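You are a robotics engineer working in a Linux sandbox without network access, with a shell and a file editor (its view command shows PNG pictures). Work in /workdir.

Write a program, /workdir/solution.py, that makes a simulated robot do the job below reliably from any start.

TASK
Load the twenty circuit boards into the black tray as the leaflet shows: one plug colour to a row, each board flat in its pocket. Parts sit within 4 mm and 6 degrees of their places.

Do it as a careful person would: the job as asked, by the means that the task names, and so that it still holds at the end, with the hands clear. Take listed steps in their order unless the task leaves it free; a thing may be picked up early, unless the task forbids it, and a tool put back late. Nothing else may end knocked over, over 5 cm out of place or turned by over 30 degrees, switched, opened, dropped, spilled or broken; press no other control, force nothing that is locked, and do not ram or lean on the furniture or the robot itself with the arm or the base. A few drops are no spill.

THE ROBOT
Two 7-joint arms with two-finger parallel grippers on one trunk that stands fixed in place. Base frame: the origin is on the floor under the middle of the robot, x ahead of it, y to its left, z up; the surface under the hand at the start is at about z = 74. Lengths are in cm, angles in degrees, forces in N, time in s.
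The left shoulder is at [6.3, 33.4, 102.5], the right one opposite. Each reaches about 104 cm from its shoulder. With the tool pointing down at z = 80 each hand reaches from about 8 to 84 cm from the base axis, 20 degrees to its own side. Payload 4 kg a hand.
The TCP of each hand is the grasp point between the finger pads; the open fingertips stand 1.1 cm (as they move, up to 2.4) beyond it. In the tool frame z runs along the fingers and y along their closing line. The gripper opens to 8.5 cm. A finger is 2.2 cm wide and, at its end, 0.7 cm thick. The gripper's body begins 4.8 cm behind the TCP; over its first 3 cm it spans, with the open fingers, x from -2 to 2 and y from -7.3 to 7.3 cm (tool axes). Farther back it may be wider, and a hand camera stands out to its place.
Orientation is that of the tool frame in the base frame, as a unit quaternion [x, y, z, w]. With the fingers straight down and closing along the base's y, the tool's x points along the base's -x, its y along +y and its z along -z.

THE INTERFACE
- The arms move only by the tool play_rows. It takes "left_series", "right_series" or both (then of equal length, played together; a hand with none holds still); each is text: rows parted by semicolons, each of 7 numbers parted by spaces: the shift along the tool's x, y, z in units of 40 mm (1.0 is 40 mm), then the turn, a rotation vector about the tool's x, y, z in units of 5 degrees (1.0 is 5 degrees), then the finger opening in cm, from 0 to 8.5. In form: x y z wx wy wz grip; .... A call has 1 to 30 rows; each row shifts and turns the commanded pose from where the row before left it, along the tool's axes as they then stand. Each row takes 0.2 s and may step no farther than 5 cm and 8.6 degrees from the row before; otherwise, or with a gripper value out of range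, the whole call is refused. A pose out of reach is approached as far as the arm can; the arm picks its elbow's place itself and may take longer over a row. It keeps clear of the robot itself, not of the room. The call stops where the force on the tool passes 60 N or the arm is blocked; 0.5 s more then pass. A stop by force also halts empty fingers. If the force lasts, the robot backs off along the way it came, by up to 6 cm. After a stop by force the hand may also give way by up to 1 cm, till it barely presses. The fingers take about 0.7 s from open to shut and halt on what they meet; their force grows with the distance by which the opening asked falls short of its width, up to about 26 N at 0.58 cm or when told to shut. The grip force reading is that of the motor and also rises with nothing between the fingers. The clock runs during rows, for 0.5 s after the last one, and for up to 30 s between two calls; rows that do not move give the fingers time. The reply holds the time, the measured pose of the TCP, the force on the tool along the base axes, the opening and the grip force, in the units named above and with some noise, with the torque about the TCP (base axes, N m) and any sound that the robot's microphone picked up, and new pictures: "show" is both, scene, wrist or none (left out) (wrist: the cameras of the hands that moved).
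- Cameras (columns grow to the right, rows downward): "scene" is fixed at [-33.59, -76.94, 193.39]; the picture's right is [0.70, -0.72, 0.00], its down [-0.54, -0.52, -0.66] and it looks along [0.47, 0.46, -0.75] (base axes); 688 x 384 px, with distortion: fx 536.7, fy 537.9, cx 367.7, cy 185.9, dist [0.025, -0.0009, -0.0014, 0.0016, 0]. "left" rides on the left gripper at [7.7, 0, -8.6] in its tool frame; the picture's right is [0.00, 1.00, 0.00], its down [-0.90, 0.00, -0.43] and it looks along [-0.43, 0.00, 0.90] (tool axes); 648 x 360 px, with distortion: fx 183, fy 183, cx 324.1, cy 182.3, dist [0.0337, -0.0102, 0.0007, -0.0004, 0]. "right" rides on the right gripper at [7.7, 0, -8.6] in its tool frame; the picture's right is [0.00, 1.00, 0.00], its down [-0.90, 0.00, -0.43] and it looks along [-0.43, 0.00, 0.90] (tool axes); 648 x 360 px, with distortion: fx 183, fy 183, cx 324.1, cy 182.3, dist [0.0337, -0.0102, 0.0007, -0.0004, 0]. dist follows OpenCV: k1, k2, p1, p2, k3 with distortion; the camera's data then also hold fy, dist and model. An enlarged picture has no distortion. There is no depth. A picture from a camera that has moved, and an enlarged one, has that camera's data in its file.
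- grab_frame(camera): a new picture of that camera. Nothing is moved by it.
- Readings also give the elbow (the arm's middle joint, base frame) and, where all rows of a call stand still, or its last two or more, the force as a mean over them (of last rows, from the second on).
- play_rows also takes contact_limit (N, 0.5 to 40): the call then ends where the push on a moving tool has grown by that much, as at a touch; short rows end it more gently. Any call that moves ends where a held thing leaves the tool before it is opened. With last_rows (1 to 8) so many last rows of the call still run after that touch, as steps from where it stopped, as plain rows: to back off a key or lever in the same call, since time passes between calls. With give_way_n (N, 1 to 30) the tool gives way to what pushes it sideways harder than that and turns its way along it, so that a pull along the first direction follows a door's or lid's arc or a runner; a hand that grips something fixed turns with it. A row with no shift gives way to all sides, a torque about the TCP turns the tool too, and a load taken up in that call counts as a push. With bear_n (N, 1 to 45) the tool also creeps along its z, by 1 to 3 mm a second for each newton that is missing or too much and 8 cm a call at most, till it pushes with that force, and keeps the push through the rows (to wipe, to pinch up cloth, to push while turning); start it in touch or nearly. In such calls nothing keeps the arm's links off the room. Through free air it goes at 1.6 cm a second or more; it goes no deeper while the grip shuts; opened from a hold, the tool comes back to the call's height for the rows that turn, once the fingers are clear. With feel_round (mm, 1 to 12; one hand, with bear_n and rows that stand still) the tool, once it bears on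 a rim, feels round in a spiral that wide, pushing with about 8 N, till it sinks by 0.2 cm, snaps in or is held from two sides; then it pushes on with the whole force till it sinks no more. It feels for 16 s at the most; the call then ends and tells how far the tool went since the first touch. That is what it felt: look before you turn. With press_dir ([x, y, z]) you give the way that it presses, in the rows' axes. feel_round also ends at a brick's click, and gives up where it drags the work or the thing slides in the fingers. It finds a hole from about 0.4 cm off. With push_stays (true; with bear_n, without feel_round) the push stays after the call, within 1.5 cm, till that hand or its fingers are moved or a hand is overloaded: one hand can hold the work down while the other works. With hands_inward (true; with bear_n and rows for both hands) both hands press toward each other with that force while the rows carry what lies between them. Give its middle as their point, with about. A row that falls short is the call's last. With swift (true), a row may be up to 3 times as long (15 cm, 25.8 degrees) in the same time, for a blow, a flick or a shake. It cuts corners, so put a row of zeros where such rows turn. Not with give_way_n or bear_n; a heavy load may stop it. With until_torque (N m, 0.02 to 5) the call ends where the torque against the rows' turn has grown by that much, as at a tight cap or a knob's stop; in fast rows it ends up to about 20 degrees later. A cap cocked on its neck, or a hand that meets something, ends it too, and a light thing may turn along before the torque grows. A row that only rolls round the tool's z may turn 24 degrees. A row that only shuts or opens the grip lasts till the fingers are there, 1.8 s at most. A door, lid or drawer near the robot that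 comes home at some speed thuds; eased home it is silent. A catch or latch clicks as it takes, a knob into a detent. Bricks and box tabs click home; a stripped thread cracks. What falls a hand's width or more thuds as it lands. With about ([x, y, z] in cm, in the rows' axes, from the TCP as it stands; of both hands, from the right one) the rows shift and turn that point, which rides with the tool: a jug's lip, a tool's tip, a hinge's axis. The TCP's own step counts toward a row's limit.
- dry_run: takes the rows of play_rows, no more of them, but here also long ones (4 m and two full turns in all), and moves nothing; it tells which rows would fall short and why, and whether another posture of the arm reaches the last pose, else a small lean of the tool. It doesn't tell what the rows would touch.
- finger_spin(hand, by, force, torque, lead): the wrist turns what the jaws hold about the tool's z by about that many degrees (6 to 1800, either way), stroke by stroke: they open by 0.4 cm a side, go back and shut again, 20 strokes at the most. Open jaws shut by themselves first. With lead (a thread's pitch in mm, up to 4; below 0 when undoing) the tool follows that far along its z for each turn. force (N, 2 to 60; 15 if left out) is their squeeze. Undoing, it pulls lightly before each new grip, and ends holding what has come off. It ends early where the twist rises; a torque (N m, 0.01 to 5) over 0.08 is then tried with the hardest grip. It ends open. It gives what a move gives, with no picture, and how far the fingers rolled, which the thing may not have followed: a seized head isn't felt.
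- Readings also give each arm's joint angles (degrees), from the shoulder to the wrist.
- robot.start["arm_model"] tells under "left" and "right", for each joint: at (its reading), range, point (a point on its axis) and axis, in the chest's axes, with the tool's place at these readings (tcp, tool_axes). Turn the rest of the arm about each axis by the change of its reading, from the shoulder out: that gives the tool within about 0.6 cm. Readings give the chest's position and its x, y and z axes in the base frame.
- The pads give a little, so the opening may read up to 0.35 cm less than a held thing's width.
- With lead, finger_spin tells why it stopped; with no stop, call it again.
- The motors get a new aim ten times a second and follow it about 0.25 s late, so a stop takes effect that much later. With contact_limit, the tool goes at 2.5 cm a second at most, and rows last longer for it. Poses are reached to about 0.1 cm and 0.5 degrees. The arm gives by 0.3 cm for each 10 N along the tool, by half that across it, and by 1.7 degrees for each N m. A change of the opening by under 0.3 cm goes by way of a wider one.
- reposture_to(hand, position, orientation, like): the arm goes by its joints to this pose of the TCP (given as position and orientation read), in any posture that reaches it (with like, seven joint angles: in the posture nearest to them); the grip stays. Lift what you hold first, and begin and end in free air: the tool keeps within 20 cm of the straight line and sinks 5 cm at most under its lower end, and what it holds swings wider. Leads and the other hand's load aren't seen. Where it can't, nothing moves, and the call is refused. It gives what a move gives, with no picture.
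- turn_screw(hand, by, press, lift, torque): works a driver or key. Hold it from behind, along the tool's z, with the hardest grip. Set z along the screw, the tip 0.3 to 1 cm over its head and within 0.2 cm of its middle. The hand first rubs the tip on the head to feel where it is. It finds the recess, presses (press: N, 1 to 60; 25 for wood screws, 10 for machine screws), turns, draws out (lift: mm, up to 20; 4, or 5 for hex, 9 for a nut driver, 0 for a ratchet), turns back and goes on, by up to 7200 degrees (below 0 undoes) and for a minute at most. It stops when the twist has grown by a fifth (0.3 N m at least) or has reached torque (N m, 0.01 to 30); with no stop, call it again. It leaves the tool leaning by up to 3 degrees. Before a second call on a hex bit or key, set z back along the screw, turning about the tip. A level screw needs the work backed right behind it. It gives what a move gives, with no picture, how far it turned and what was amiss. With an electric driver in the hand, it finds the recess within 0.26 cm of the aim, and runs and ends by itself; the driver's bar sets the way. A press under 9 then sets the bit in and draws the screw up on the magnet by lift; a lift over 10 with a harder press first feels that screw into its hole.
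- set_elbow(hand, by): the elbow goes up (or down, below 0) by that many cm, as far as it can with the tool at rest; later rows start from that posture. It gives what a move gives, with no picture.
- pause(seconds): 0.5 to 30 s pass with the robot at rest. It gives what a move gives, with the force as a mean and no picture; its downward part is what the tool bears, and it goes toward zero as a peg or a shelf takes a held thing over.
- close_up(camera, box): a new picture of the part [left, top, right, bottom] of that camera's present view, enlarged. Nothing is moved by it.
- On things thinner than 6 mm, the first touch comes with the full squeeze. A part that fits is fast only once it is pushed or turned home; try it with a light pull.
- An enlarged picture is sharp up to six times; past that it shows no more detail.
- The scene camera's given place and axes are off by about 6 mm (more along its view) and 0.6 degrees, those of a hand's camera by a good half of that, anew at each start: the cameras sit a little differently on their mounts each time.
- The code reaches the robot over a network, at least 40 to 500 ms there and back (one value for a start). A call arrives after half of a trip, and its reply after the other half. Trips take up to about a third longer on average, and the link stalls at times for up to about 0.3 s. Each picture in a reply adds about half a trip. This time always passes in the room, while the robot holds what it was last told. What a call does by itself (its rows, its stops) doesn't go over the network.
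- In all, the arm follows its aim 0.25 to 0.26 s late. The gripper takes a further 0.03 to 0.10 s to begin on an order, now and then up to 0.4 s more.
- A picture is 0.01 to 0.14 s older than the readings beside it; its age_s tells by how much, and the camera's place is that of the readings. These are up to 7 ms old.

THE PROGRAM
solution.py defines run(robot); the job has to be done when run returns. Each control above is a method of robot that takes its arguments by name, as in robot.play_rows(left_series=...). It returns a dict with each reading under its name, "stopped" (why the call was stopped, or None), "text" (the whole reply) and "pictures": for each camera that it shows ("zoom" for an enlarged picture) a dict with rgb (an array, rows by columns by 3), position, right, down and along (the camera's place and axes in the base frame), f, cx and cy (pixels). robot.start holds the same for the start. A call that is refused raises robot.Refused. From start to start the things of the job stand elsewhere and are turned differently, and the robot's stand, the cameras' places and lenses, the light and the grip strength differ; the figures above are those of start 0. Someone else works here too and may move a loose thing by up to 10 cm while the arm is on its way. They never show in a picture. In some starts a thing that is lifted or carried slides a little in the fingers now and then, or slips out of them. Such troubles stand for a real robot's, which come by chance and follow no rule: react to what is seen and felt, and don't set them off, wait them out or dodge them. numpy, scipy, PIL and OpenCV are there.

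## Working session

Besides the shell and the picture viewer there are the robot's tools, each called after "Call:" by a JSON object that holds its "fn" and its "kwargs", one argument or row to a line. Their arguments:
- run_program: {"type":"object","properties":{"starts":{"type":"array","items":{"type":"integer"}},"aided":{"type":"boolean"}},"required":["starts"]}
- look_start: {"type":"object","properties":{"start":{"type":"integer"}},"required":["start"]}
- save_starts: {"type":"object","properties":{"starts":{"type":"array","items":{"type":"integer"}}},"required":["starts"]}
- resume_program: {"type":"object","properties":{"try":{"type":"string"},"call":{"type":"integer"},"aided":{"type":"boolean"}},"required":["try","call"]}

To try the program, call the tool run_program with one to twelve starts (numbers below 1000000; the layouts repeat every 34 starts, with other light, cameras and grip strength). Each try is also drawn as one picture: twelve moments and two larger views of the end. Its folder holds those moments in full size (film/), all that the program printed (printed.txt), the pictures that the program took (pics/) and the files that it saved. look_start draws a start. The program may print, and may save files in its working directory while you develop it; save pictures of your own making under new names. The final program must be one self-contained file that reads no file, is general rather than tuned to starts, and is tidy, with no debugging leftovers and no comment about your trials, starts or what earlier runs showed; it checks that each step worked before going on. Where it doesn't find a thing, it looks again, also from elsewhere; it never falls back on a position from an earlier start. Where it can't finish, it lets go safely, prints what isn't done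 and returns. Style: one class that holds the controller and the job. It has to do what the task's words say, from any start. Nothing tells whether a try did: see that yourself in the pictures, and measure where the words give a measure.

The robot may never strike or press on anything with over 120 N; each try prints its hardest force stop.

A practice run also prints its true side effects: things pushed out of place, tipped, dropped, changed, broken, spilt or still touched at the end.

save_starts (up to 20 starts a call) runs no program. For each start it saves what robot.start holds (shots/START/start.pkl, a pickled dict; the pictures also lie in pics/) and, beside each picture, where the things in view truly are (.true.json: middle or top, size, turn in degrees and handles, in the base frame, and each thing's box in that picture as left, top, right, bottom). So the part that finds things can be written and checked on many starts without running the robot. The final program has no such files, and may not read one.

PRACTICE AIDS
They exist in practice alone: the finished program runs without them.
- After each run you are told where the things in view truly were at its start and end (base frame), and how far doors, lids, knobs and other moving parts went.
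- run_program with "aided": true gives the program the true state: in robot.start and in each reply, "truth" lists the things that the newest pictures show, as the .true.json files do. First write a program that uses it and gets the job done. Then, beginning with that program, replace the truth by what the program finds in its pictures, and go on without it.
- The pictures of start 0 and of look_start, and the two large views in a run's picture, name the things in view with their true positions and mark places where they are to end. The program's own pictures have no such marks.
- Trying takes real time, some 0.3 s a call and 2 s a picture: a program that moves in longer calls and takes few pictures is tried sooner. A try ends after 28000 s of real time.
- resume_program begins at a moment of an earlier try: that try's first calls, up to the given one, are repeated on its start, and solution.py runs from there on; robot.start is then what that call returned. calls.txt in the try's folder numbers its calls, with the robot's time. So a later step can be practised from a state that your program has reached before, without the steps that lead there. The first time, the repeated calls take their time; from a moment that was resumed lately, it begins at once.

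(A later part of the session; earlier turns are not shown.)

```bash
        return may_reposture and self.reposture(hand, goal) and self.travel(hand, goal, False)

    def raise_elbow(self, hand):
        wanted = posture(self.arms[hand], self.tool(hand))
        sag = float(wanted.elbow_height) - self.readings[hand + "_elbow"][2]
        if sag > 8.0 and np.isfinite(wanted.cost):
            try:
                self.readings.update(self.robot.set_elbow(hand=hand, by=round(min(sag, 20.0), 1)))
            except self.robot.Refused:
                pass

    def reposture(self, hand, goal):
        """Unwinds the arm, high above the table, into the posture that suits the goal."""
        arm, start = self.arms[hand], self.tool(hand)
        first, last = (raised(drawn_in(arm, pose, True), self.table + 26.0 - pose[2, 3]) for pose in (start, goal))
        clear = raised(start, max(self.table + 14.0 - start[2, 3], 0.0))
        if not self.follow(hand, paced([start, clear], 3.0) + paced(sweep(arm, clear, first, 0.0, 9))):
            return False
        try:
            reply = self.robot.reposture_to(hand=hand, position=last[:3, 3].tolist(),
                                            orientation=Rotation.from_matrix(last[:3, :3]).as_quat().tolist(),
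                                            like=posture(arm, last).joints.tolist())
        except self.robot.Refused:
            return False
        self.readings.update(reply)
        return not reply["stopped"]

    def park(self, hand):
        if hand not in self.parked:
            x, y, _ = self.arms[hand].shoulder
            rest = shift(x, y, self.table + 26.0) @ turn(2, SIDE[hand] * 40.0) @ shift(42.0, 0.0, 0.0)
            if self.travel(hand, rest @ turn(2, 180.0) @ DOWN):
                self.parked.add(hand)

    def go(self, hand, goal):
        self.park(HANDS[1 - HANDS.index(hand)])
        return self.travel(hand, goal)

    # -------- looking

    def picture(self, hand, box=CLEAR_VIEW):
        shot = self.robot.close_up(camera=hand, box=list(box))["pictures"]["zoom"]
        given = shift(*shot["position"])
        given[:3, :3] = Rotation.from_matrix(np.c_[shot["right"], shot["down"], shot["along"]]).as_matrix()
        rgb = np.asarray(shot["rgb"], np.float32)
        return SimpleNamespace(hand=hand, rgb=rgb, grey=rgb.mean(2), given=given, camera=given @ self.mounts[hand],
                               focal=shot["f"], centre=np.array([shot["cx"], shot["cy"]]))

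    def picture_of(self, hand, pose, margin=1.5):
        """An enlarged picture of the place of a board."""
        first = self.robot.start["pictures"][hand]
        axes = Rotation.from_quat(self.robot.start[hand + "_orientation"]).as_matrix()
        mount = shift(*CAMERA_MOUNT)
        mount[:3, :3] = axes.T @ np.c_[first["right"], first["down"], first["along"]]
        lens = SimpleNamespace(camera=self.tool(hand) @ mount @ self.mounts[hand], focal=first["f"],
                               centre=np.array([first["cx"], first["cy"]]))
        pixels = project(lens, moved(pose, np.vstack([corners(BODY, margin), corners(PLUG, margin / 2)])))
        size = np.array(first["rgb"].shape[1::-1])
        low = np.clip(pixels.min(0), 0, size - 40)
        return self.picture(hand, [int(value) for value in (*low, *np.clip(pixels.max(0), low + 40, size))])

    def face(self, hand, point, distance, twist=None, lean=0.0):
        """Brings a camera to look down on a point, with about the given twist and lean if it can."""
        arm = self.arms[hand]
        leans, twists = np.meshgrid(np.arange(-20.0, 56.0, 5.0), np.arange(-150.0, 151.0, 15.0))
        poses = (shift(*point) @ turn(2, bearing(point - arm.shoulder)) @ turn(1, -leans)
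                 @ shift(0.0, 0.0, distance) @ turn(2, 180.0 + twists) @ turn(1, CLEAR_VIEW_LEAN)
                 @ DOWN @ shift(*-np.array(CAMERA_MOUNT)))
        cost = posture(arm, poses).cost + abs(leans - lean) / 10
        cost += abs(twists - twist_of(arm, self.tool(hand))) / 200 if twist is None else abs(twists - twist) / 30
        cost[self.clearance(self.height_map(), poses, hand_points(0.0, FULL_OPENING)) < 5.0] = np.inf
        self.opening[hand] = FULL_OPENING
        return np.isfinite(cost.min()) and self.go(hand, poses[np.unravel_index(cost.argmin(), cost.shape)])

    def nearest_hand(self, point):
        return min(HANDS, key=lambda hand: np.linalg.norm(point - self.arms[hand].shoulder))

    def find_tray(self):
        """Finds the tray, then views it from several sides to calibrate both cameras on it."""
        deck, overviews = self.table + DECK_HEIGHT, []
        for x, y in ((58.0, 10.0), (50.0, 28.0), (70.0, 18.0)):
            for hand in HANDS:
                if self.face(hand, np.array([x, SIDE[hand] * y, deck]), 40.0, twist=SIDE[hand] * 105):
                    overviews.append(self.picture(hand))
            score, guess = spot_tray(overviews, deck) if overviews else (0.0, None)
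            if score < 0.2:
                continue
            self.tray, views = guess, []
            for hand in reversed(HANDS):
                side = SIDE[hand]
                for along, across, twist, lean in ((-12, 10, 90, -15), (-10, -6, 0, 0), (14, 8, 0, 30),
                                                   (6, -4, -75, 10), (0, 6, -150, 25), (-12, 2, -150, 0)):
                    if self.face(hand, moved(guess, (along, side * across, 0.0)), 23.0, side * twist, lean):
                        views.append(self.picture(hand))
            if all(sum(view.hand == hand for view in views) >= 4 for hand in HANDS):
                tray, mounts, confirmed = fit_tray(views, guess)
                if confirmed.min() > 0.4:
                    self.tray, self.mounts, self.table = tray, mounts, tray[2, 3] - DECK_HEIGHT
                    self.seats = raised(tray @ shift(*pocket_middles().T), -POCKET_DEPTH)
                    return True
        return False

    def over_tray(self, pose, margin=0.0):
        return (abs(between(self.tray, pose)[:2]) < np.add(RIM_OUTER, margin)).all()

    def note_board(self, pose, colour, score):
        """Adds a sighting to the known boards, unless a better one of that board is there."""
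        for board in self.boards:
            if np.linalg.norm((moved(board.pose, BODY) - moved(pose, BODY)).mean(0)) < 3.0:
                if score > board.score and board.pocket is None:
                    board.pose, board.colour, board.score = pose, colour, score
                return
        self.boards.append(SimpleNamespace(pose=pose, colour=colour, score=score, pocket=None, tries=0))

    def forget(self, board):
        self.boards = [other for other in self.boards if other is not board]

    def scan_table(self, hand, point, distance, twist=None):
        """Looks down on a place and notes the boards that lie on the table there."""
        if not self.face(hand, point, distance, twist):
            return None
        view = self.picture(hand)
        for score, pose in spot_boards(view, point, self.table):
            colour = plug_colour(view, pose)
            if colour and not self.over_tray(pose, 1.0):
                self.note_board(pose, colour, score)
        return view

    def survey(self, offset=0.0):
        """Looks over the table on both sides of the tray for boards, and for the leaflet's easel."""
        middle, easels = self.tray[:2, 3], []
        if not self.easels:
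            self.easels = [shift(*(middle + [22.0, side * 44.0]), self.table) for side in SIDE.values()]
        for hand in HANDS:
            side = SIDE[hand]
            views = [self.scan_table(hand, np.r_[middle + [x + offset, side * (y + offset)], self.table], 35.0,
                                     side * (90.0 - 10 * offset))
                     for x, y in ((-20, 33), (3, 33), (26, 33), (24, 55), (2, 57), (-20, 57))]
            area = np.sort([middle + [10.0, side * 27.0], middle + [40.0, side * 61.0]], axis=0)
            views = [view for view in views if view]
            easels.append(spot_easel(views, *area, self.table) if views else None)
        self.easels = [foot for foot in easels if foot is not None]

    def learn_boards(self):
        """Photographs the print of one board; all close measurements match against it."""
        def handiness(board):
            place = board.pose[:3, 3]
            return abs(np.linalg.norm((place - self.arms[self.nearest_hand(place)].shoulder)[:2]) - 48) / 100 - board.score

        for board in sorted(self.boards, key=handiness)[:6]:
            place = moved(board.pose, (1.0, 0.0, 0.0))
            hand = self.nearest_hand(place)
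            if self.face(hand, place, 19.0):
                self.pattern = learn_pattern(self.picture_of(hand, board.pose, 1.0), board.pose)
                if self.pattern:
                    return True
        return False

    def measure(self, hand, board):
        """Measures a resting board from where the hand stands. False if it is not seen there."""
        view = self.picture_of(hand, board.pose)
        pose = fit_board(view, self.pattern, board.pose)
        if pose is None:
            return False
        for level in self.table + np.array([0.0, DECK_HEIGHT - POCKET_DEPTH, DECK_HEIGHT]):
            if abs(pose[2, 3] - level) < 0.35 and arccos(pose[2, 2]) < 3.5:
                flat = shift(*pose[:2, 3], level) @ turn(2, yaw_of(pose))
                pose = match_patches(view, self.pattern, flat, (4.0, 4.0, 0.02, 0.2, 0.2, 60.0))[0]
        board.pose, board.colour, board.score = pose, plug_colour(view, pose) or board.colour, 1.0
        board.pocket = next((pocket for pocket in self.row_of(board.colour)
                             if near(self.seats[pocket], pose, 0.4, 4.0)), None)
        for other in self.boards:
            if other is not board and near(other.pose, pose, 1.0, 15.0):
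                self.forget(other)
        return True

    def search_around(self, hand, place):
        """Looks for boards that have come to lie near a place, on the table or on the tray."""
        for offset in ((0.0, 0.0), (-8.0, 8.0), (8.0, -8.0)):
            before = len(self.boards)
            point = np.r_[place[:2] + offset, self.table + DECK_HEIGHT * self.over_tray(shift(*place))]
            if not self.face(hand, point, 28.0):
                hand = self.nearest_hand(point)
                continue
            view = self.picture(hand)
            for level, on_tray in ((self.table, False), (self.table + DECK_HEIGHT, True)):
                for score, pose in spot_boards(view, point, level, 0.38):
                    known = any(near(board.pose, raised(pose, board.pose[2, 3] - level), 1.2, 8.0)
                                for board in self.boards)
                    if not known and self.over_tray(pose) == on_tray:
                        board = SimpleNamespace(pose=pose, colour=None, score=score, pocket=None, tries=0)
                        if self.measure(hand, board) and board.colour:
                            self.boards.append(board)
            if len(self.boards) > before:
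                return

    def find_again(self, hand, board):
        """Measures a board where it should be, or else looks for it around there."""
        if not self.measure(hand, board):
            self.forget(board)
            self.search_around(hand, board.pose[:3, 3])
            return False
        return True

    # -------- planning

    @staticmethod
    def row_of(colour):
        return [pocket for pocket in range(len(COLOURS) * COLUMNS) if COLOURS[pocket // COLUMNS] == colour]

    def free_pockets(self, colour):
        return [pocket for pocket in self.row_of(colour) if all(board.pocket != pocket for board in self.boards)]

    def grip_costs(self, hand, heights, poses, count, gap):
        """For boards at the poses, the cost of each of the first grips; infinite where it does not work."""
        arm = self.arms[hand]
        tools = poses[..., None, :, :] @ self.grips.pose[:count]
        lift = np.maximum(self.tray[2, 3] + RIM_HEIGHT + 1.5 - poses[..., None, 2, 3], 4.0)
        cost = np.maximum(posture(arm, tools).cost, posture(arm, raised(tools, lift)).cost)
        for width in np.unique(self.grips.width):
            chosen = np.isfinite(cost) & (self.grips.width[:count] == width)
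            if chosen.any():
                gaps = self.clearance(heights, tools[chosen], hand_points(width, width + gap))
                cost[chosen] += np.where(gaps < 0.08, np.inf, 0.0)
        return cost + self.grips.cost[:count] / 2

    def resting_places(self, heights):
        """Free poses in which a board can be laid down: across the deck's ribs or on the table."""
        spots = [(row * ROW_PITCH, (column + 0.5) * COLUMN_PITCH + 0.3, 0.0)
                 for row in (-1.88, -1.05) for column in (-2, -1, 0, 1)]
        spots += [(x, side * y, -DECK_HEIGHT) for x in (-18, -9, 0) for y in (33, 45) for side in SIDE.values()]
        poses = (self.tray @ shift(*np.array(spots).T)[:, None] @ turn(2, np.arange(0.0, 360.0, 30.0))
                 @ shift(-0.7, 0.0, 0.0)).reshape(-1, 4, 4)
        half = np.add(BOARD_HALF, 0.6)
        return poses[self.clearance(heights, poses, grid(-half, half, 0.4, 0.0).reshape(-1, 3)) > -0.05]

    def plan(self, board):
        """The next leg for a board: a hand, a grip, and a pocket or else a place to lay it down."""
        heights, plain = self.height_map(without=board), self.grips.plain
        pockets = self.free_pockets(board.colour)
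        entry = raised(self.seats[pockets], 0.5)
        pick = {hand: self.grip_costs(hand, heights, board.pose, len(self.grips.cost), APPROACH_GAP)
                for hand in HANDS}
        for hand, grip in board.failed:
            pick[hand] += 3.0 * (abs(self.grips.kind - self.grips.kind[grip]) <= 2)
        place = {hand: self.grip_costs(hand, heights, entry, plain, RELEASE_GAP)
                 + 0.7 * np.arange(len(pockets))[::int(SIDE[hand]), None] for hand in HANDS}
        legs = []

        def offer(hand, cost, targets, pockets):
            total = cost[:, self.grips.kind] + pick[hand]
            target, grip = np.unravel_index(total.argmin(), total.shape)
            legs.append(SimpleNamespace(cost=total.min(), board=board, hand=hand, grip=grip,
                                        target=targets[target], pocket=pockets[target]))

        for hand in HANDS:
            offer(hand, place[hand], self.seats[pockets], pockets)
        places = self.resting_places(heights)
        if min(leg.cost for leg in legs) > 4.5 and len(places):
            rest = {hand: self.grip_costs(hand, heights, places, plain, APPROACH_GAP) for hand in HANDS}
            onward = np.min([(rest[hand] + place[hand].min(0)).min(1) for hand in HANDS], 0)
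            for hand in HANDS:
                offer(hand, rest[hand] + onward[:, None] + 3.0, places, [None] * len(places))
        return min(legs, key=lambda leg: leg.cost)

    # -------- handling

    def holding(self):
        held = self.held
        return -0.6 < self.readings[held.hand + "_opening"] - held.width < 0.7

    def measure_held(self):
        """Finds how the board sits in the fingers. False if it is not seen there."""
        if not self.holding():
            return False
        held = self.held
        tool = self.tool(held.hand)
        view = self.picture_of(held.hand, tool @ np.linalg.inv(held.grip))
        pivot = shift(0.0, 0.0, fingertip(held.width) - 0.5)
        for swing in (0.0, 25.0, -25.0, 50.0, -50.0):
            guess = tool @ pivot @ turn(1, swing) @ np.linalg.inv(held.grip @ pivot)
            pose = fit_board(view, self.pattern, guess)
            if pose is not None and np.linalg.norm(moved(pose, PLUG).mean(0) - (tool @ pivot)[:3, 3]) < 2.2:
                held.grip = np.linalg.inv(pose) @ tool
                return True
        return False

    def pick(self, leg):
        """Grips a board by its plug and lifts it. False if the leg has to be planned anew."""
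        hand, board, grip, width = leg.hand, leg.board, self.grips.pose[leg.grip], self.grips.width[leg.grip]
        expected, colour = board.pose, board.colour
        self.opening[hand] = FULL_OPENING
        if not self.go(hand, raised(board.pose @ grip, 4.0)):
            board.failed.append((hand, leg.grip))
            return False
        if not self.find_again(hand, board):
            return False
        if board.colour != colour or board.pocket is not None or not near(expected, board.pose, 0.8, 8.0):
            return False
        goal = board.pose @ grip
        self.opening[hand] = width + APPROACH_GAP
        arrived = (self.settle(hand, board.pose @ raised(grip, 1.8), [(0.0, 0.0, 2.0)], 0.15)
                   and (self.feel_to(hand, goal) or near(self.tool(hand), goal, 0.3, 2.0)))
        if not arrived:
            self.straight(hand, raised(self.tool(hand), 3.0))
            board.failed.append((hand, leg.grip))
            self.search_around(hand, board.pose[:3, 3])
            return False
        self.set_fingers(hand, width - SQUEEZE)
        self.forget(board)
        self.held = SimpleNamespace(board=board, hand=hand, width=width,
                                    grip=np.linalg.inv(board.pose) @ self.tool(hand))
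        if self.holding() and self.straight(hand, raised(goal, 3.0), 1.5) and self.measure_held():
            return True
        board.failed.append((hand, leg.grip))
        if self.holding():
            self.feel_to(hand, goal)
        self.release()
        return False

    def lower(self, leg):
        """Lines the held board up over its target and lowers it there. False if it did not go in."""
        hand, held = leg.hand, self.held
        surface = leg.target[2, 3] if leg.pocket is None else self.tray[2, 3]
        above = raised(leg.target, surface - leg.target[2, 3])
        outline_points = moved(np.linalg.inv(held.grip), np.vstack([corners(BODY), corners(TAB)]))
        if not (self.straight(hand, raised(above, 1.3) @ held.grip)
                and self.settle(hand, raised(above, 0.4) @ held.grip, outline_points, 0.09)):
            return False
        goal = leg.target @ held.grip
        gap = self.clearance(self.height_map(), goal, hand_points(held.width, held.width + RELEASE_GAP))
        self.feel_to(hand, raised(goal, max(0.15 - gap, 0.05)))
        if not self.measure_held():
            return False
        pose = self.tool(hand) @ np.linalg.inv(held.grip)
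        highest = moved(pose, np.vstack([corners(BODY), corners(TAB)]) * [1, 1, 0])[:, 2].max()
        return highest < surface + (0.6 if leg.pocket is None else -0.2)

    def deliver(self, leg):
        """Carries the held board to the leg's target and lets go of it there."""
        hand, held = leg.hand, self.held
        hover = raised(leg.target, 3.0 + POCKET_DEPTH * (leg.pocket is not None))
        for _ in range(3):
            if self.go(hand, hover @ held.grip) and self.measure_held() and self.lower(leg):
                break
            if not self.holding():
                break
        else:
            held.board.failed.append((hand, leg.grip))
            if self.go(hand, raised(held.board.pose, 3.0) @ held.grip):
                self.feel_to(hand, held.board.pose @ held.grip)
        self.release()

    def release(self):
        """Lets go, backs off and looks where the board has come to rest."""
        held, hand, board = self.held, self.held.hand, self.held.board
        board.pose = self.tool(hand) @ np.linalg.inv(held.grip)
        self.set_fingers(hand, max(held.width, self.readings[hand + "_opening"]) + RELEASE_GAP)
        self.held = None
        self.straight(hand, raised(self.tool(hand), 4.5))
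        self.set_fingers(hand, FULL_OPENING)
        self.boards.append(board)
        self.find_again(hand, board)

    # -------- the job

    def load_row(self, colour):
        for _ in range(8 * COLUMNS):
            loose = [board for board in self.boards if board.colour == colour and board.pocket is None]
            if not loose or not self.free_pockets(colour):
                return
            loose.sort(key=lambda board: (len(board.failed) // 3, not self.over_tray(board.pose),
                                          self.nearest_hand(board.pose[:3, 3]) in self.parked, board.pose[0, 3]))
            leg = next((leg for leg in map(self.plan, loose) if np.isfinite(leg.cost)), None)
            if leg is None:
                return
            if self.pick(leg):
                self.deliver(leg)

    def check_tray(self):
        """Looks at every loaded board once more."""
        for colour in COLOURS:
            middle = self.seats[self.row_of(colour), :3, 3].mean(0)
            hand = self.nearest_hand(middle)
            row = [board for board in self.boards if board.pocket in self.row_of(colour)]
            if row and self.face(hand, middle, 24.0):
                for board in [board for board in row if not self.measure(hand, board)]:
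                    self.face(hand, board.pose[:3, 3], 22.0)
                    self.find_again(hand, board)

    def work(self):
        """Does the job. Gives what is not done, or None."""
        if not self.find_tray():
            return "the tray was not found, no board is loaded"
        self.survey()
        if not self.learn_boards():
            return "no board was recognised, none is loaded"
        for colour in COLOURS:
            self.load_row(colour)
        self.check_tray()
        missing = [f"{len(self.free_pockets(colour))} {colour}" for colour in COLOURS if self.free_pockets(colour)]
        return "boards missing from their row: " + ", ".join(missing) if missing else None

    def run(self):
        undone = self.work()
        for hand in HANDS:
            self.park(hand)
        print(f"Not done: {undone}." if undone else "All twenty boards sit in their pockets.")


def run(robot):
    TrayLoader(robot).run()
E
sed -i 's/tries=0/failed=[]/; s/score, tries/score, failed grips/' core.py
cat > t4.py <<'E'
import pickle,time
from core import *
import vis1
from truthall import truth
def mkview(p,M):
    g=vis1.campose(p);rgb=np.asarray(p['rgb'],np.float32)
    return SimpleNamespace(hand=p['hand'],rgb=rgb,grey=rgb.mean(2),given=g,camera=g@M[p['hand']],focal=p['f'],centre=np.array([p['cx'],p['cy']]))
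I=dict.fromkeys(HANDS,np.eye(4))
for s in (4,8,12,17):
    P=pickle.load(open(f'runs/007_start{s}/mypics.pkl','rb'))
    V=[mkview(p,I) for k,p in P.items() if '_t' in k];t=time.time()
    sc,g=spot_tray(V,78.5);t1=time.time();T,M,c=fit_tray(V,g);print(s,sc,between(np.eye(4),T),c.min(),t1-t,time.time()-t1)
    TR=[(shift(*t['centre'][:2],74)@turn(2,t['yaw']+90),t['name'][:-11]) for t in truth(s)]
    for h in HANDS:
        V=[mkview(P[h+k],M) for k in('_s0','_s1')];side=SIDE[h];m=T[:2,3]
        e=spot_easel(V,*np.sort([m+[10,side*27],m+[40,side*61]],axis=0),74);print('easel',None if e is None else between(T,e))
        t=time.time();F=spot_boards(V[0],np.r_[m+[0,side*45]],74,.3);o=[]
        for sc,p in F:
            tr=min(TR,key=lambda q:np.linalg.norm(between(q[0],p)[:2]));d=between(tr[0],p)
            o.append('%.2f %s'%(sc,plug_colour(V[0],p))+(' %s %.1f %.0f'%(tr[1][:3],np.hypot(*d[:2]),d[5]) if np.hypot(*d[:2])<5 else ''))
        print(' | '.join(o),'%.1fs'%(time.time()-t))
    pat=None
    for k,p in P.items():
        if '_b' in k:
            v=mkview(p,M);tr=min(TR,key=lambda q:np.linalg.norm(q[0][:2,3]-v.camera[:2,3]))
            if np.linalg.norm(tr[0][:2,3]-v.camera[:2,3])>2: continue
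            if pat is None: pat=learn_pattern(v,tr[0]@nudge([.2,-.2,0,0,0,3]));print('pattern',pat and (len(pat.patches),len(pat.features[0])));continue
            t=time.time();f=fit_board(v,pat,tr[0]@nudge([1,-1,.5,5,5,30]))
            print(k,None if f is None else (between(tr[0],f),match_patches(v,pat,f,(4,4,4,60,60,60))[1],np.array(plug_shades(v,f))),'%.2f'%(time.time()-t))
E
OMP_NUM_THREADS=1 python3 t4.py
```

```text
[ 81.59443757 -17.71991725  74.        ] [ 81.45739399 -60.1252204   74.        ]
[ 96.61610324 -17.7684636  100.23778407] 60.20785496580148
[ 94.90583127 -60.16868246 101.20599502] 63.69582413270718
4 0.6410635709762573 [65.09   0.033 78.522  0.     0.     0.112] 0.85 0.6250286102294922 0.7240638732910156
easel None
0.86 black | 0.75 orange ora 0.0 2 | 0.75 blue blu 0.1 0 | 0.66 black | 0.64 orange ora 0.2 2 | 0.58 black blu 0.2 -1 | 0.54 black | 0.47 orange ora 0.3 4 | 0.37 white ora 2.0 -178 | 0.35 orange | 0.35 orange blu 2.0 162 | 0.35 white | 0.34 white ora 2.0 158 0.8s
easel [ 23.515 -43.997  -4.522   0.      0.     -2.112]
0.85 orange ora 0.2 -3 | 0.83 white whi 0.2 1 | 0.81 blue blu 0.1 4 | 0.79 blue blu 0.2 3 | 0.77 white whi 0.2 -1 | 0.67 black blu 0.0 -2 | 0.55 white whi 0.2 6 | 0.36 white | 0.34 white blu 1.5 148 | 0.33 None whi 1.0 74 | 0.33 white whi 1.7 145 | 0.32 black | 0.31 white blu 2.3 135 0.8s
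pattern (55, 441)
right_bwhite (array([-0.072,  0.067,  0.679,  3.487,  6.058, -0.11 ]), 14, array([-0.046,  0.156], dtype=float32)) 0.23
right_bblue (array([0.045, 0.003, 0.663, 3.513, 6.044, 0.366]), 14, array([-0.661, -0.387], dtype=float32)) 0.22
right_bblack (array([0.   , 0.092, 0.673, 3.496, 6.053, 0.06 ]), 14, array([-0.081, -0.285], dtype=float32)) 0.23
8 0.5492702722549438 [55.12  15.049 78.541  0.     0.     0.021] 0.75 0.5672645568847656 0.7833783626556396
easel None
0.86 black | 0.83 white whi 0.0 3 | 0.74 orange ora 0.1 1 | 0.67 black | 0.67 orange ora 0.2 2 | 0.59 black | 0.34 white ora 2.4 133 | 0.33 white ora 4.7 14 | 0.33 None ora 1.3 -36 | 0.33 white | 0.33 None blu 0.9 74 | 0.31 white 0.8s
easel [ 26.383 -43.961  -4.541   0.      0.      1.979]
0.83 blue blu 0.2 1 | 0.79 orange ora 0.3 1 | 0.73 blue blu 0.2 -1 | 0.68 white whi 0.3 -1 | 0.63 black blu 0.1 -2 | 0.56 white whi 0.2 -0 | 0.51 None whi 0.5 19 | 0.45 white whi 0.2 -6 | 0.42 orange whi 2.1 150 | 0.38 orange whi 2.5 161 | 0.33 None ora 0.7 75 | 0.33 black | 0.32 black | 0.30 orange ora 3.1 97 0.8s
pattern (55, 571)
left_bblue (array([-0.001, -0.013,  0.667,  3.492,  6.055, -0.014]), 16, array([-0.752, -0.411], dtype=float32)) 0.21
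right_bwhite (array([-0.026,  0.02 ,  0.671,  3.502,  6.05 ,  0.173]), 16, array([-0.051,  0.179], dtype=float32)) 0.20
right_borange (array([ 0.003,  0.07 ,  0.671,  3.479,  6.063, -0.274]), 15, array([ 0.901, -0.42 ], dtype=float32)) 0.19
right_bblue (array([-0.016,  0.086,  0.675,  3.477,  6.064, -0.3  ]), 15, array([-0.715, -0.449], dtype=float32)) 0.20
12 0.6280730962753296 [55.064 -0.018 78.534  0.     0.    -0.012] 0.75 0.5350518226623535 0.6683435440063477
easel None
0.82 blue blu 0.0 -0 | 0.80 white whi 0.0 -0 | 0.67 orange ora 0.1 3 | 0.64 orange ora 0.0 -1 | 0.62 black | 0.60 black | 0.39 white | 0.33 white | 0.32 white ora 2.7 -141 | 0.32 white ora 3.9 147 | 0.32 white whi 1.9 180 0.7s
easel [ 26.407 -43.921  -4.534   0.      0.      3.012]
0.81 orange ora 0.2 -3 | 0.81 orange ora 0.1 1 | 0.76 blue blu 0.2 2 | 0.74 white whi 0.1 1 | 0.65 white whi 0.1 1 | 0.58 white whi 0.1 1 | 0.52 black blu 2.3 146 | 0.37 white whi 2.1 127 | 0.36 orange whi 3.4 -167 | 0.34 None blu 2.6 81 | 0.33 white | 0.33 None whi 0.8 71 | 0.32 black blu 2.7 128 | 0.32 black | 0.31 orange blu 3.1 104 0.8s
pattern (55, 498)
right_borange (array([-0.082,  0.099,  0.682,  3.481,  6.062, -0.23 ]), 15, array([ 0.764, -0.385], dtype=float32)) 0.19
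right_bblue (array([-0.08 , -0.01 ,  0.675,  3.499,  6.052,  0.112]), 14, array([-0.791, -0.501], dtype=float32)) 0.19
right_bblack (array([-0.012,  0.156,  0.678,  3.498,  6.053,  0.082]), 15, array([-0.085, -0.647], dtype=float32)) 0.20
17 0.6639530658721924 [55.077 -9.964 78.489  0.     0.     0.137] 0.85 0.5034711360931396 0.6782026290893555
easel None
0.79 blue blu 0.2 -1 | 0.76 white whi 0.1 -0 | 0.73 black | 0.63 black | 0.62 black | 0.60 orange ora 0.0 0 | 0.52 None ora 0.2 -2 | 0.38 white ora 1.9 150 | 0.35 None blu 1.0 66 | 0.34 orange | 0.32 orange | 0.32 white | 0.31 orange ora 3.9 -150 | 0.31 white blu 2.3 137 | 0.31 white 0.7s
easel [ 24.295 -44.058  -4.489   0.      0.     -0.137]
0.83 white whi 0.2 1 | 0.80 orange ora 0.2 2 | 0.80 blue blu 0.1 1 | 0.77 blue blu 0.1 4 | 0.66 None ora 0.1 -2 | 0.61 white whi 0.1 -2 | 0.61 white whi 0.1 5 | 0.59 white whi 0.2 -5 | 0.54 None bla 0.1 -1 | 0.39 white whi 2.0 139 | 0.37 white whi 2.0 148 | 0.34 orange blu 1.9 139 | 0.33 orange blu 2.7 84 | 0.33 orange whi 3.5 -163 | 0.33 white blu 2.4 130 | 0.31 black 0.8s
pattern (55, 362)
left_borange (array([ 0.084, -0.017,  0.658,  3.496,  6.053,  0.061]), 15, array([ 0.517, -0.025], dtype=float32)) 0.21
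right_bwhite (array([-0.082,  0.01 ,  0.677,  3.508,  6.046,  0.287]), 15, array([-0.046,  0.033], dtype=float32)) 0.21
right_borange (array([0.02 , 0.047, 0.668, 3.497, 6.053, 0.078]), 14, array([ 0.557, -0.171], dtype=float32)) 0.19
right_bblue (array([-0.081,  0.087,  0.681,  3.496,  6.053,  0.054]), 14, array([-0.595, -0.288], dtype=float32)) 0.18
right_bblack (array([0.023, 0.033, 0.667, 3.524, 6.037, 0.579]), 14, array([-0.065, -0.25 ], dtype=float32)) 0.19
```

```bash
cd /workdir && wc -l core.py && sed -n 1,330p core.py
```

```text
1130 core.py
"""Loads the twenty circuit boards into the tray, one plug colour to a row.

The hand cameras are calibrated on the tray's pockets. Each board is then gripped by its plug,
measured in the hand, lowered into a pocket and checked there. Where no one grip suits both the
board's place and a pocket, the board is laid down on the way and gripped anew.

Lengths are in cm and angles in degrees; a pose is a 4 x 4 matrix.
"""
import itertools
from types import SimpleNamespace

import cv2
import numpy as np
from scipy.ndimage import gaussian_filter1d, map_coordinates
from scipy.optimize import least_squares
from scipy.spatial.transform import Rotation

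HANDS = ("left", "right")
SIDE = {"left": 1.0, "right": -1.0}

# The leaflet's steps: the rows from the far one to the near one, with all plugs pointing away.
COLOURS = ("white", "orange", "blue", "black")
COLUMNS = 5

# Tray frame: on the deck amid the pockets, x the way the plugs point.
TABLE_GUESS = 74.0
DECK_HEIGHT, POCKET_DEPTH, RIM_HEIGHT = 4.5, 1.5, 2.9
ROW_PITCH, COLUMN_PITCH = 11.2, 7.36
POCKET_HALF, POCKET_NOTCH = (4.89, 3.14), (1.69, -1.27)
RIM_INNER, RIM_OUTER = (27.1, 19.7), (28.3, 21.0)
EASEL_SLOPE, EASEL_HEIGHT = 2.2, 32.0

# Board frame: under the middle of the board, x toward the plug. A box is (low corner, high corner).
BOARD_HALF, BOARD_NOTCH, BOARD_TOP = (4.6, 2.9), (1.4, -1.0), 0.16
BODY = ((-4.6, -2.9, 0.0), (1.4, 2.9, 0.6))
TAB = ((1.4, -1.0, 0.0), (4.6, 2.9, 0.6))
PLUG = ((2.5, -0.8, 0.0), (4.3, 2.7, 2.4))
CHIP = ((-1.72, -0.82, 0.0), (-0.68, 0.22, 0.3))
COIL = ((0.05, -2.55, 0.0), (0.95, -1.45, 0.5))
CAPACITORS = (((-2.35, 1.28, 0.0), (-1.25, 2.38, 1.1)), ((-3.9, 1.08, 0.0), (-2.8, 2.18, 1.1)))
CERAMICS = (((0.35, 0.8, 0.0), (0.85, 2.0, 0.5)), ((-1.5, -2.3, 0.0), (-0.9, -1.5, 0.5)))
PATTERN_STEP, PATCH_HALF = 0.04, 0.48

# Tool frame.
CAMERA_MOUNT = (7.7, 0.0, -8.6)
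CLEAR_VIEW = (140, 0, 508, 204)  # the part of a hand's picture that the fingers leave free
CLEAR_VIEW_LEAN = 6.5            # between the middle of that part and the fingers' direction
FULL_OPENING, FINGER_HALF = 8.5, 1.1
APPROACH_GAP, RELEASE_GAP, SQUEEZE = 1.4, 0.6, 1.2

MAP_STEP, MAP_LOW, MAP_HIGH = 0.2, (-20.0, -110.0), (130.0, 110.0)


def turn(axis, degrees):
    """Poses that turn about x, y or z (axis 0, 1 or 2)."""
    angle = np.radians(np.asarray(degrees, float))
    pose = np.tile(np.eye(4), angle.shape + (1, 1))
    i, j = (axis + 1) % 3, (axis + 2) % 3
    pose[..., i, i] = pose[..., j, j] = np.cos(angle)
    pose[..., j, i] = np.sin(angle)
    pose[..., i, j] = -np.sin(angle)
    return pose


def shift(x, y, z):
    offset = np.stack(np.broadcast_arrays(x, y, z), -1)
    pose = np.tile(np.eye(4), offset.shape[:-1] + (1, 1))
    pose[..., :3, 3] = offset
    return pose


def raised(pose, height):
    return shift(0.0, 0.0, height) @ pose


def nudge(step):
    """The pose of a shift (three numbers) and a rotation vector (three more)."""
    pose = np.eye(4)
    pose[:3, 3] = step[:3]
    pose[:3, :3] = cv2.Rodrigues(np.radians(step[3:]))[0]
    return pose


def between(start, end):
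    """The step, as nudge takes it, that leads from one pose to another."""
    step = np.linalg.inv(start) @ end
    return np.r_[step[:3, 3], Rotation.from_matrix(step[:3, :3]).as_rotvec(degrees=True)]


def near(one, other, distance, angle):
    step = between(one, other)
    return np.linalg.norm(step[:3]) <= distance and np.linalg.norm(step[3:]) <= angle


def moved(pose, points):
    return np.asarray(points, float) @ pose[:3, :3].T + pose[:3, 3]


def wrap(degrees):
    return (degrees + 180.0) % 360.0 - 180.0


def bearing(vector):
    return np.degrees(np.arctan2(vector[..., 1], vector[..., 0]))


def arccos(value):
    return np.degrees(np.arccos(np.clip(value, -1.0, 1.0)))


def yaw_of(pose):
    """The part of a pose's rotation that is about the vertical."""
    return np.degrees(np.arctan2(pose[..., 1, 0] - pose[..., 0, 1], pose[..., 0, 0] + pose[..., 1, 1]))


def corners(box, margin=0.0):
    grow = np.array([margin, margin, 0.0])
    return np.array(list(itertools.product(*zip(box[0] - grow, box[1] + grow))))


def skin(box, spacing):
    """Points all over the faces of a box."""
    lines = [np.linspace(a, b, int(np.ceil(abs(b - a) / spacing)) + 1) for a, b in zip(*box)]
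    points = np.stack(np.meshgrid(*lines), -1).reshape(-1, 3)
    return points[((points == box[0]) | (points == box[1])).any(1)]


def grid(low, high, step, z):
    """Points on a level plane: x grows along the rows, y along the columns."""
    xs, ys = (np.arange(a, b + step / 2, step) for a, b in zip(low, high))
    return np.stack(np.broadcast_arrays(xs[:, None], ys[None, :], z), -1)


DOWN = turn(1, 180.0)


# ---------------------------------------------------------------- the arm and the hand

def arm_geometry(model, chest):
    """Link lengths and joint senses, found by turning the arm's model back to its upright posture."""
    pose, points, senses = np.eye(4), [], []
    for reading, point, axis in zip(model["at"], np.array(model["point"]), np.array(model["axis"])):
        points.append(moved(pose, point))
        senses.append(np.sign((pose[:3, :3] @ axis).sum()))
        pose = pose @ shift(*point) @ nudge(np.r_[0.0, 0.0, 0.0, -reading * axis]) @ shift(*-point)
    return SimpleNamespace(
        shoulder=np.r_[points[0][:2], points[1][2]] + chest,
        upper=points[3][2] - points[1][2],
        fore=points[5][2] - points[3][2],
        hand=moved(pose, model["tcp"])[2] - points[5][2],
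        senses=np.array(senses),
        tool=pose[:3, :3] @ np.array(model["tool_axes"]).T)


def wrist_of(arm, poses):
    """The wrist's place, from the shoulder, for poses of the tool."""
    return poses[..., :3, 3] - arm.hand * poses[..., :3, 2] - arm.shoulder


def posture(arm, poses):
    """The easiest posture for each pose of the tool. Its cost is infinite where there is none."""
    def euler(m):
        return bearing(m[..., :2, 2]), arccos(m[..., 2, 2]), bearing(m[..., 2, :2] * [-1, 1])

    swivel = np.arange(-45.0, 46.0, 15.0).reshape((-1,) + (1,) * (poses.ndim - 2))
    wrist = wrist_of(arm, poses)
    span, a, b = np.linalg.norm(wrist, axis=-1), arm.upper, arm.fore
    q4 = arccos((span ** 2 - a * a - b * b) / (2 * a * b))
    upper = (turn(2, bearing(wrist)) @ turn(1, arccos(wrist[..., 2] / span)) @ turn(2, swivel)
             @ turn(1, -arccos((a * a + span ** 2 - b * b) / (2 * a * span))))
    q1, q2, q3 = euler(upper)
    back = np.abs(q3) > 90
    q1, q2, q3 = wrap(q1 + 180 * back), np.where(back, -q2, q2), wrap(q3 + 180 * back)
    fore = (upper @ turn(1, q4))[..., :3, :3]
    q5, q6, q7 = euler(np.swapaxes(fore, -1, -2) @ poses[..., :3, :3] @ arm.tool.T)
    room = np.stack(np.broadcast_arrays(165 - abs(q1), 118 - abs(q2), q4 - 20, 139 - q4,
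                                        130 - abs(q5), q6 - 15, 110 - q6, 167 - abs(q7)))
    cost = (np.clip(1 - room / 20, 0, 1) ** 2).sum(0) + (swivel / 50) ** 2
    cost[room.min(0) < 0] = np.inf
    table = np.stack(np.broadcast_arrays(q1, q2, q3, q4, q5, q6, q7, upper[..., 2, 2], cost), -1)
    best = np.take_along_axis(table, cost.argmin(0)[None, ..., None], 0)[0]
    return SimpleNamespace(joints=best[..., :7] * arm.senses, cost=best[..., 8],
                           elbow_height=arm.shoulder[2] + a * best[..., 7])


def twist_of(arm, poses):
    """How far the tool is turned from having its camera on the side away from the shoulder."""
    return wrap(yaw_of(poses @ DOWN) - bearing(wrist_of(arm, poses)) - 180.0)


def sweep(arm, start, end, yaw, count):
    """Poses on a way on which the wrist swings round the shoulder and the tool turns by about yaw."""
    change = end @ np.linalg.inv(start)
    yaw += wrap(yaw_of(change) - yaw)
    lean = Rotation.from_matrix((turn(2, -yaw) @ change)[:3, :3]).as_rotvec()
    share = np.linspace(0.0, 1.0, count)
    poses = turn(2, yaw * share)
    leans = Rotation.from_rotvec(share[:, None] * lean).as_matrix()
    poses[:, :3, :3] = poses[:, :3, :3] @ leans @ start[:3, :3]
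    ends = [(np.arctan2(y, x), np.hypot(x, y), z) for x, y, z in wrist_of(arm, np.array([start, end]))]
    angle, radius, height = np.linspace(*ends, count).T
    wrists = np.c_[radius * np.cos(angle), radius * np.sin(angle), height]
    poses[:, :3, 3] = arm.shoulder + wrists + arm.hand * poses[:, :3, 2]
    return poses


def drawn_in(arm, pose, upright):
    """The pose with the wrist at mid reach, where the tool can turn most freely."""
    wrist = wrist_of(arm, pose)
    wrist[:2] *= 50.0 / np.hypot(*wrist[:2])
    result = turn(2, yaw_of(pose @ DOWN)) @ DOWN if upright else pose.copy()
    result[:3, 3] = arm.shoulder + wrist + arm.hand * result[:3, 2]
    result[2, 3] = pose[2, 3]
    return result


def paced(poses, stride=4.5):
    """One pose to a row along a way, with a gentle start and end."""
    steps = np.array([between(a, b) for a, b in zip(poses, poses[1:])])
    rows = np.maximum(np.linalg.norm(steps[:, :3], axis=1) / stride,
                      np.linalg.norm(steps[:, 3:], axis=1) / 8.0)
    marks = np.r_[0.0, np.cumsum(rows + 1e-6)]
    if marks[-1] < 0.3:
        return [poses[-1]]
    speeds = np.r_[1, 2, np.full(max(int(np.ceil(marks[-1])) - 2, 0), 3), 2, 1]
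    places = np.interp(np.cumsum(speeds[:-1]) / speeds.sum() * marks[-1], marks, np.arange(len(marks)))
    return [poses[int(at)] @ nudge(steps[int(at)] * (at % 1)) for at in places] + [poses[-1]]


def fingertip(opening):
    """How far the fingertips stand beyond the TCP."""
    return np.sqrt(5.7 ** 2 - (opening / 2 - 0.6) ** 2) - 3.28


def hand_points(narrow, wide):
    """Points on the hand, in the tool frame, for fingers that move between two openings."""
    tip, half = fingertip(narrow), wide / 2
    finger = np.vstack([skin(((-FINGER_HALF, narrow / 2, tip - 0.7), (FINGER_HALF, half + 0.7, tip)), 0.75),
                        skin(((-FINGER_HALF, half, tip - 4.3), (FINGER_HALF, half + 1.3, tip - 0.7)), 1.2),
                        skin(((-1.5, half - 0.5, -4.0), (1.5, half + 3.2, tip - 4.3)), 1.3)])
    body = [((-2.3, -7.2, -10.0), (2.3, 7.2, -4.0)), ((-4.2, -4.8, -22.0), (4.2, 4.8, -10.0)),
            ((6.0, -1.8, -12.0), (10.2, 1.8, -8.2)), ((-5.9, -2.1, -12.0), (-3.0, 2.1, -8.0)),
            ((4.2, -5.2, -17.0), (8.0, 5.2, -13.8))]
    return np.vstack([finger, finger * [1, -1, 1]] + [skin(box, 1.7) for box in body])


def grip_table():
    """All the ways to hold a plug. The plain ones come first; the others are shallower or askew."""
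    pad = grid((-FINGER_HALF, -3.0), (FINGER_HALF, 0.0), 0.1, 0.0).reshape(-1, 3)[:, [0, 2, 1]]
    middle, size = np.mean(PLUG, 0), np.ptp(PLUG, axis=0)
    plain = list(itertools.product(((0, 0.0), (90, 0.3), (180, 0.5), (270, 0.3)), range(-55, 56, 5)))
    entries = []
    for skew, (height, shallow) in itertools.product((0, -12, 12, -24, 24),
                                                     ((1.15, 0.0), (1.4, 4.0), (1.65, 8.0))):
        for index, ((side, view), lean) in enumerate(plain):
            width = size[0] if side % 180 else size[1]
            tool = turn(1, lean) @ DOWN @ shift(0.0, 0.0, -fingertip(width))
            along, _, up = moved(turn(1, lean) @ DOWN, pad).T
            touching = up - up.min() + height < size[2]
            pose = (shift(middle[0], middle[1], height - up.min()) @ turn(2, side + skew)
                    @ shift(-along[touching].mean(), 0.0, 0.0) @ tool)
            entries.append((pose, width, view + (lean / 35) ** 2 + shallow + abs(skew) / 2, index))
    pose, width, cost, kind = map(np.array, zip(*entries))
    return SimpleNamespace(pose=pose, width=width, cost=cost, kind=kind, plain=len(plain))


# ---------------------------------------------------------------- pictures

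def project(view, points, camera=None):
    camera = view.camera if camera is None else camera
    local = (points - camera[:3, 3]) @ camera[:3, :3]
    return local[..., :2] / np.maximum(local[..., 2:], 0.1) * view.focal + view.centre


def sample(view, image, points):
    """The values of one of a view's images at points in the room; not a number outside it."""
    pixels = project(view, points)
    return map_coordinates(image, [pixels[..., 1], pixels[..., 0]], order=1, cval=np.nan)


def greenness(rgb):
    red, green, blue = np.moveaxis(np.log(rgb + 12.0), -1, 0)
    return np.clip(np.minimum(green - blue, green - red + 0.12), 0.04, 0.25).astype(np.float32)


def blurred(image, sigma):
    return cv2.GaussianBlur(image, (0, 0), sigma)


def find_edges(view, image, points, normals, reach, least):
    """Looks along each level normal for the steepest rise of the image.

    Gives which points have one, its pixel, and the direction across it in the picture."""
    tangents = np.cross([0.0, 0.0, 1.0], normals)
    across, step = np.linspace(-reach, reach, 41, retstep=True)
    strips = (points[:, None, None] + across[:, None, None] * normals[:, None, None]
              + np.linspace(-0.25, 0.25, 7)[:, None] * tangents[:, None, None])
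    profiles = sample(view, image, strips).mean(2)
    slopes = gaussian_filter1d(profiles, max(1.0, 0.04 / step), axis=1, order=1, mode="nearest") / step
    best = np.nan_to_num(slopes).argmax(1)
    found = (slopes.max(1) > least) & (best > 1) & (best < len(across) - 2)
    places = (points + across[best, None] * normals)[found]
    pixels = project(view, places)
    along = project(view, places + 0.1 * tangents[found]) - pixels
    return found, pixels, along[:, ::-1] * [-1, 1] / np.linalg.norm(along, axis=1, keepdims=True)


def outline(half, notch):
    """Points on the straight stretches of a board's or a pocket's outline, and the outward normals."""
    (long, wide), (notch_x, notch_y) = half, notch
    marks = np.array([(x, wide, 0, 0, 1, 0) for x in np.linspace(-3.5, 3.6, 6)]
                     + [(x, -wide, 0, 0, -1, 0) for x in np.linspace(-3.5, 0.4, 4)]
                     + [(x, notch_y, 0, 0, -1, 0) for x in (2.4, 3.6)]
                     + [(-long, y, 0, -1, 0, 0) for y in np.linspace(-1.9, 1.9, 5)]
                     + [(notch_x, -1.9, 0, 1, 0, 0), (long, -0.35, 0, 1, 0, 0), (long, 2.2, 0, 1, 0, 0)])
    return marks[:, :3], marks[:, 3:]


def pocket_middles():
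    """The pockets in the tray frame, row by row in the leaflet's order."""
    return np.array([((1.5 - row) * ROW_PITCH, (2 - column) * COLUMN_PITCH, 0.0)
                     for row in range(len(COLOURS)) for column in range(COLUMNS)])


def inside(points, box, margin=0.0):
    low, high = np.array(box)[:, :2]
    return ((points[..., :2] >= low - margin) & (points[..., :2] <= high + margin)).all(-1)


def spot_tray(views, deck):
```

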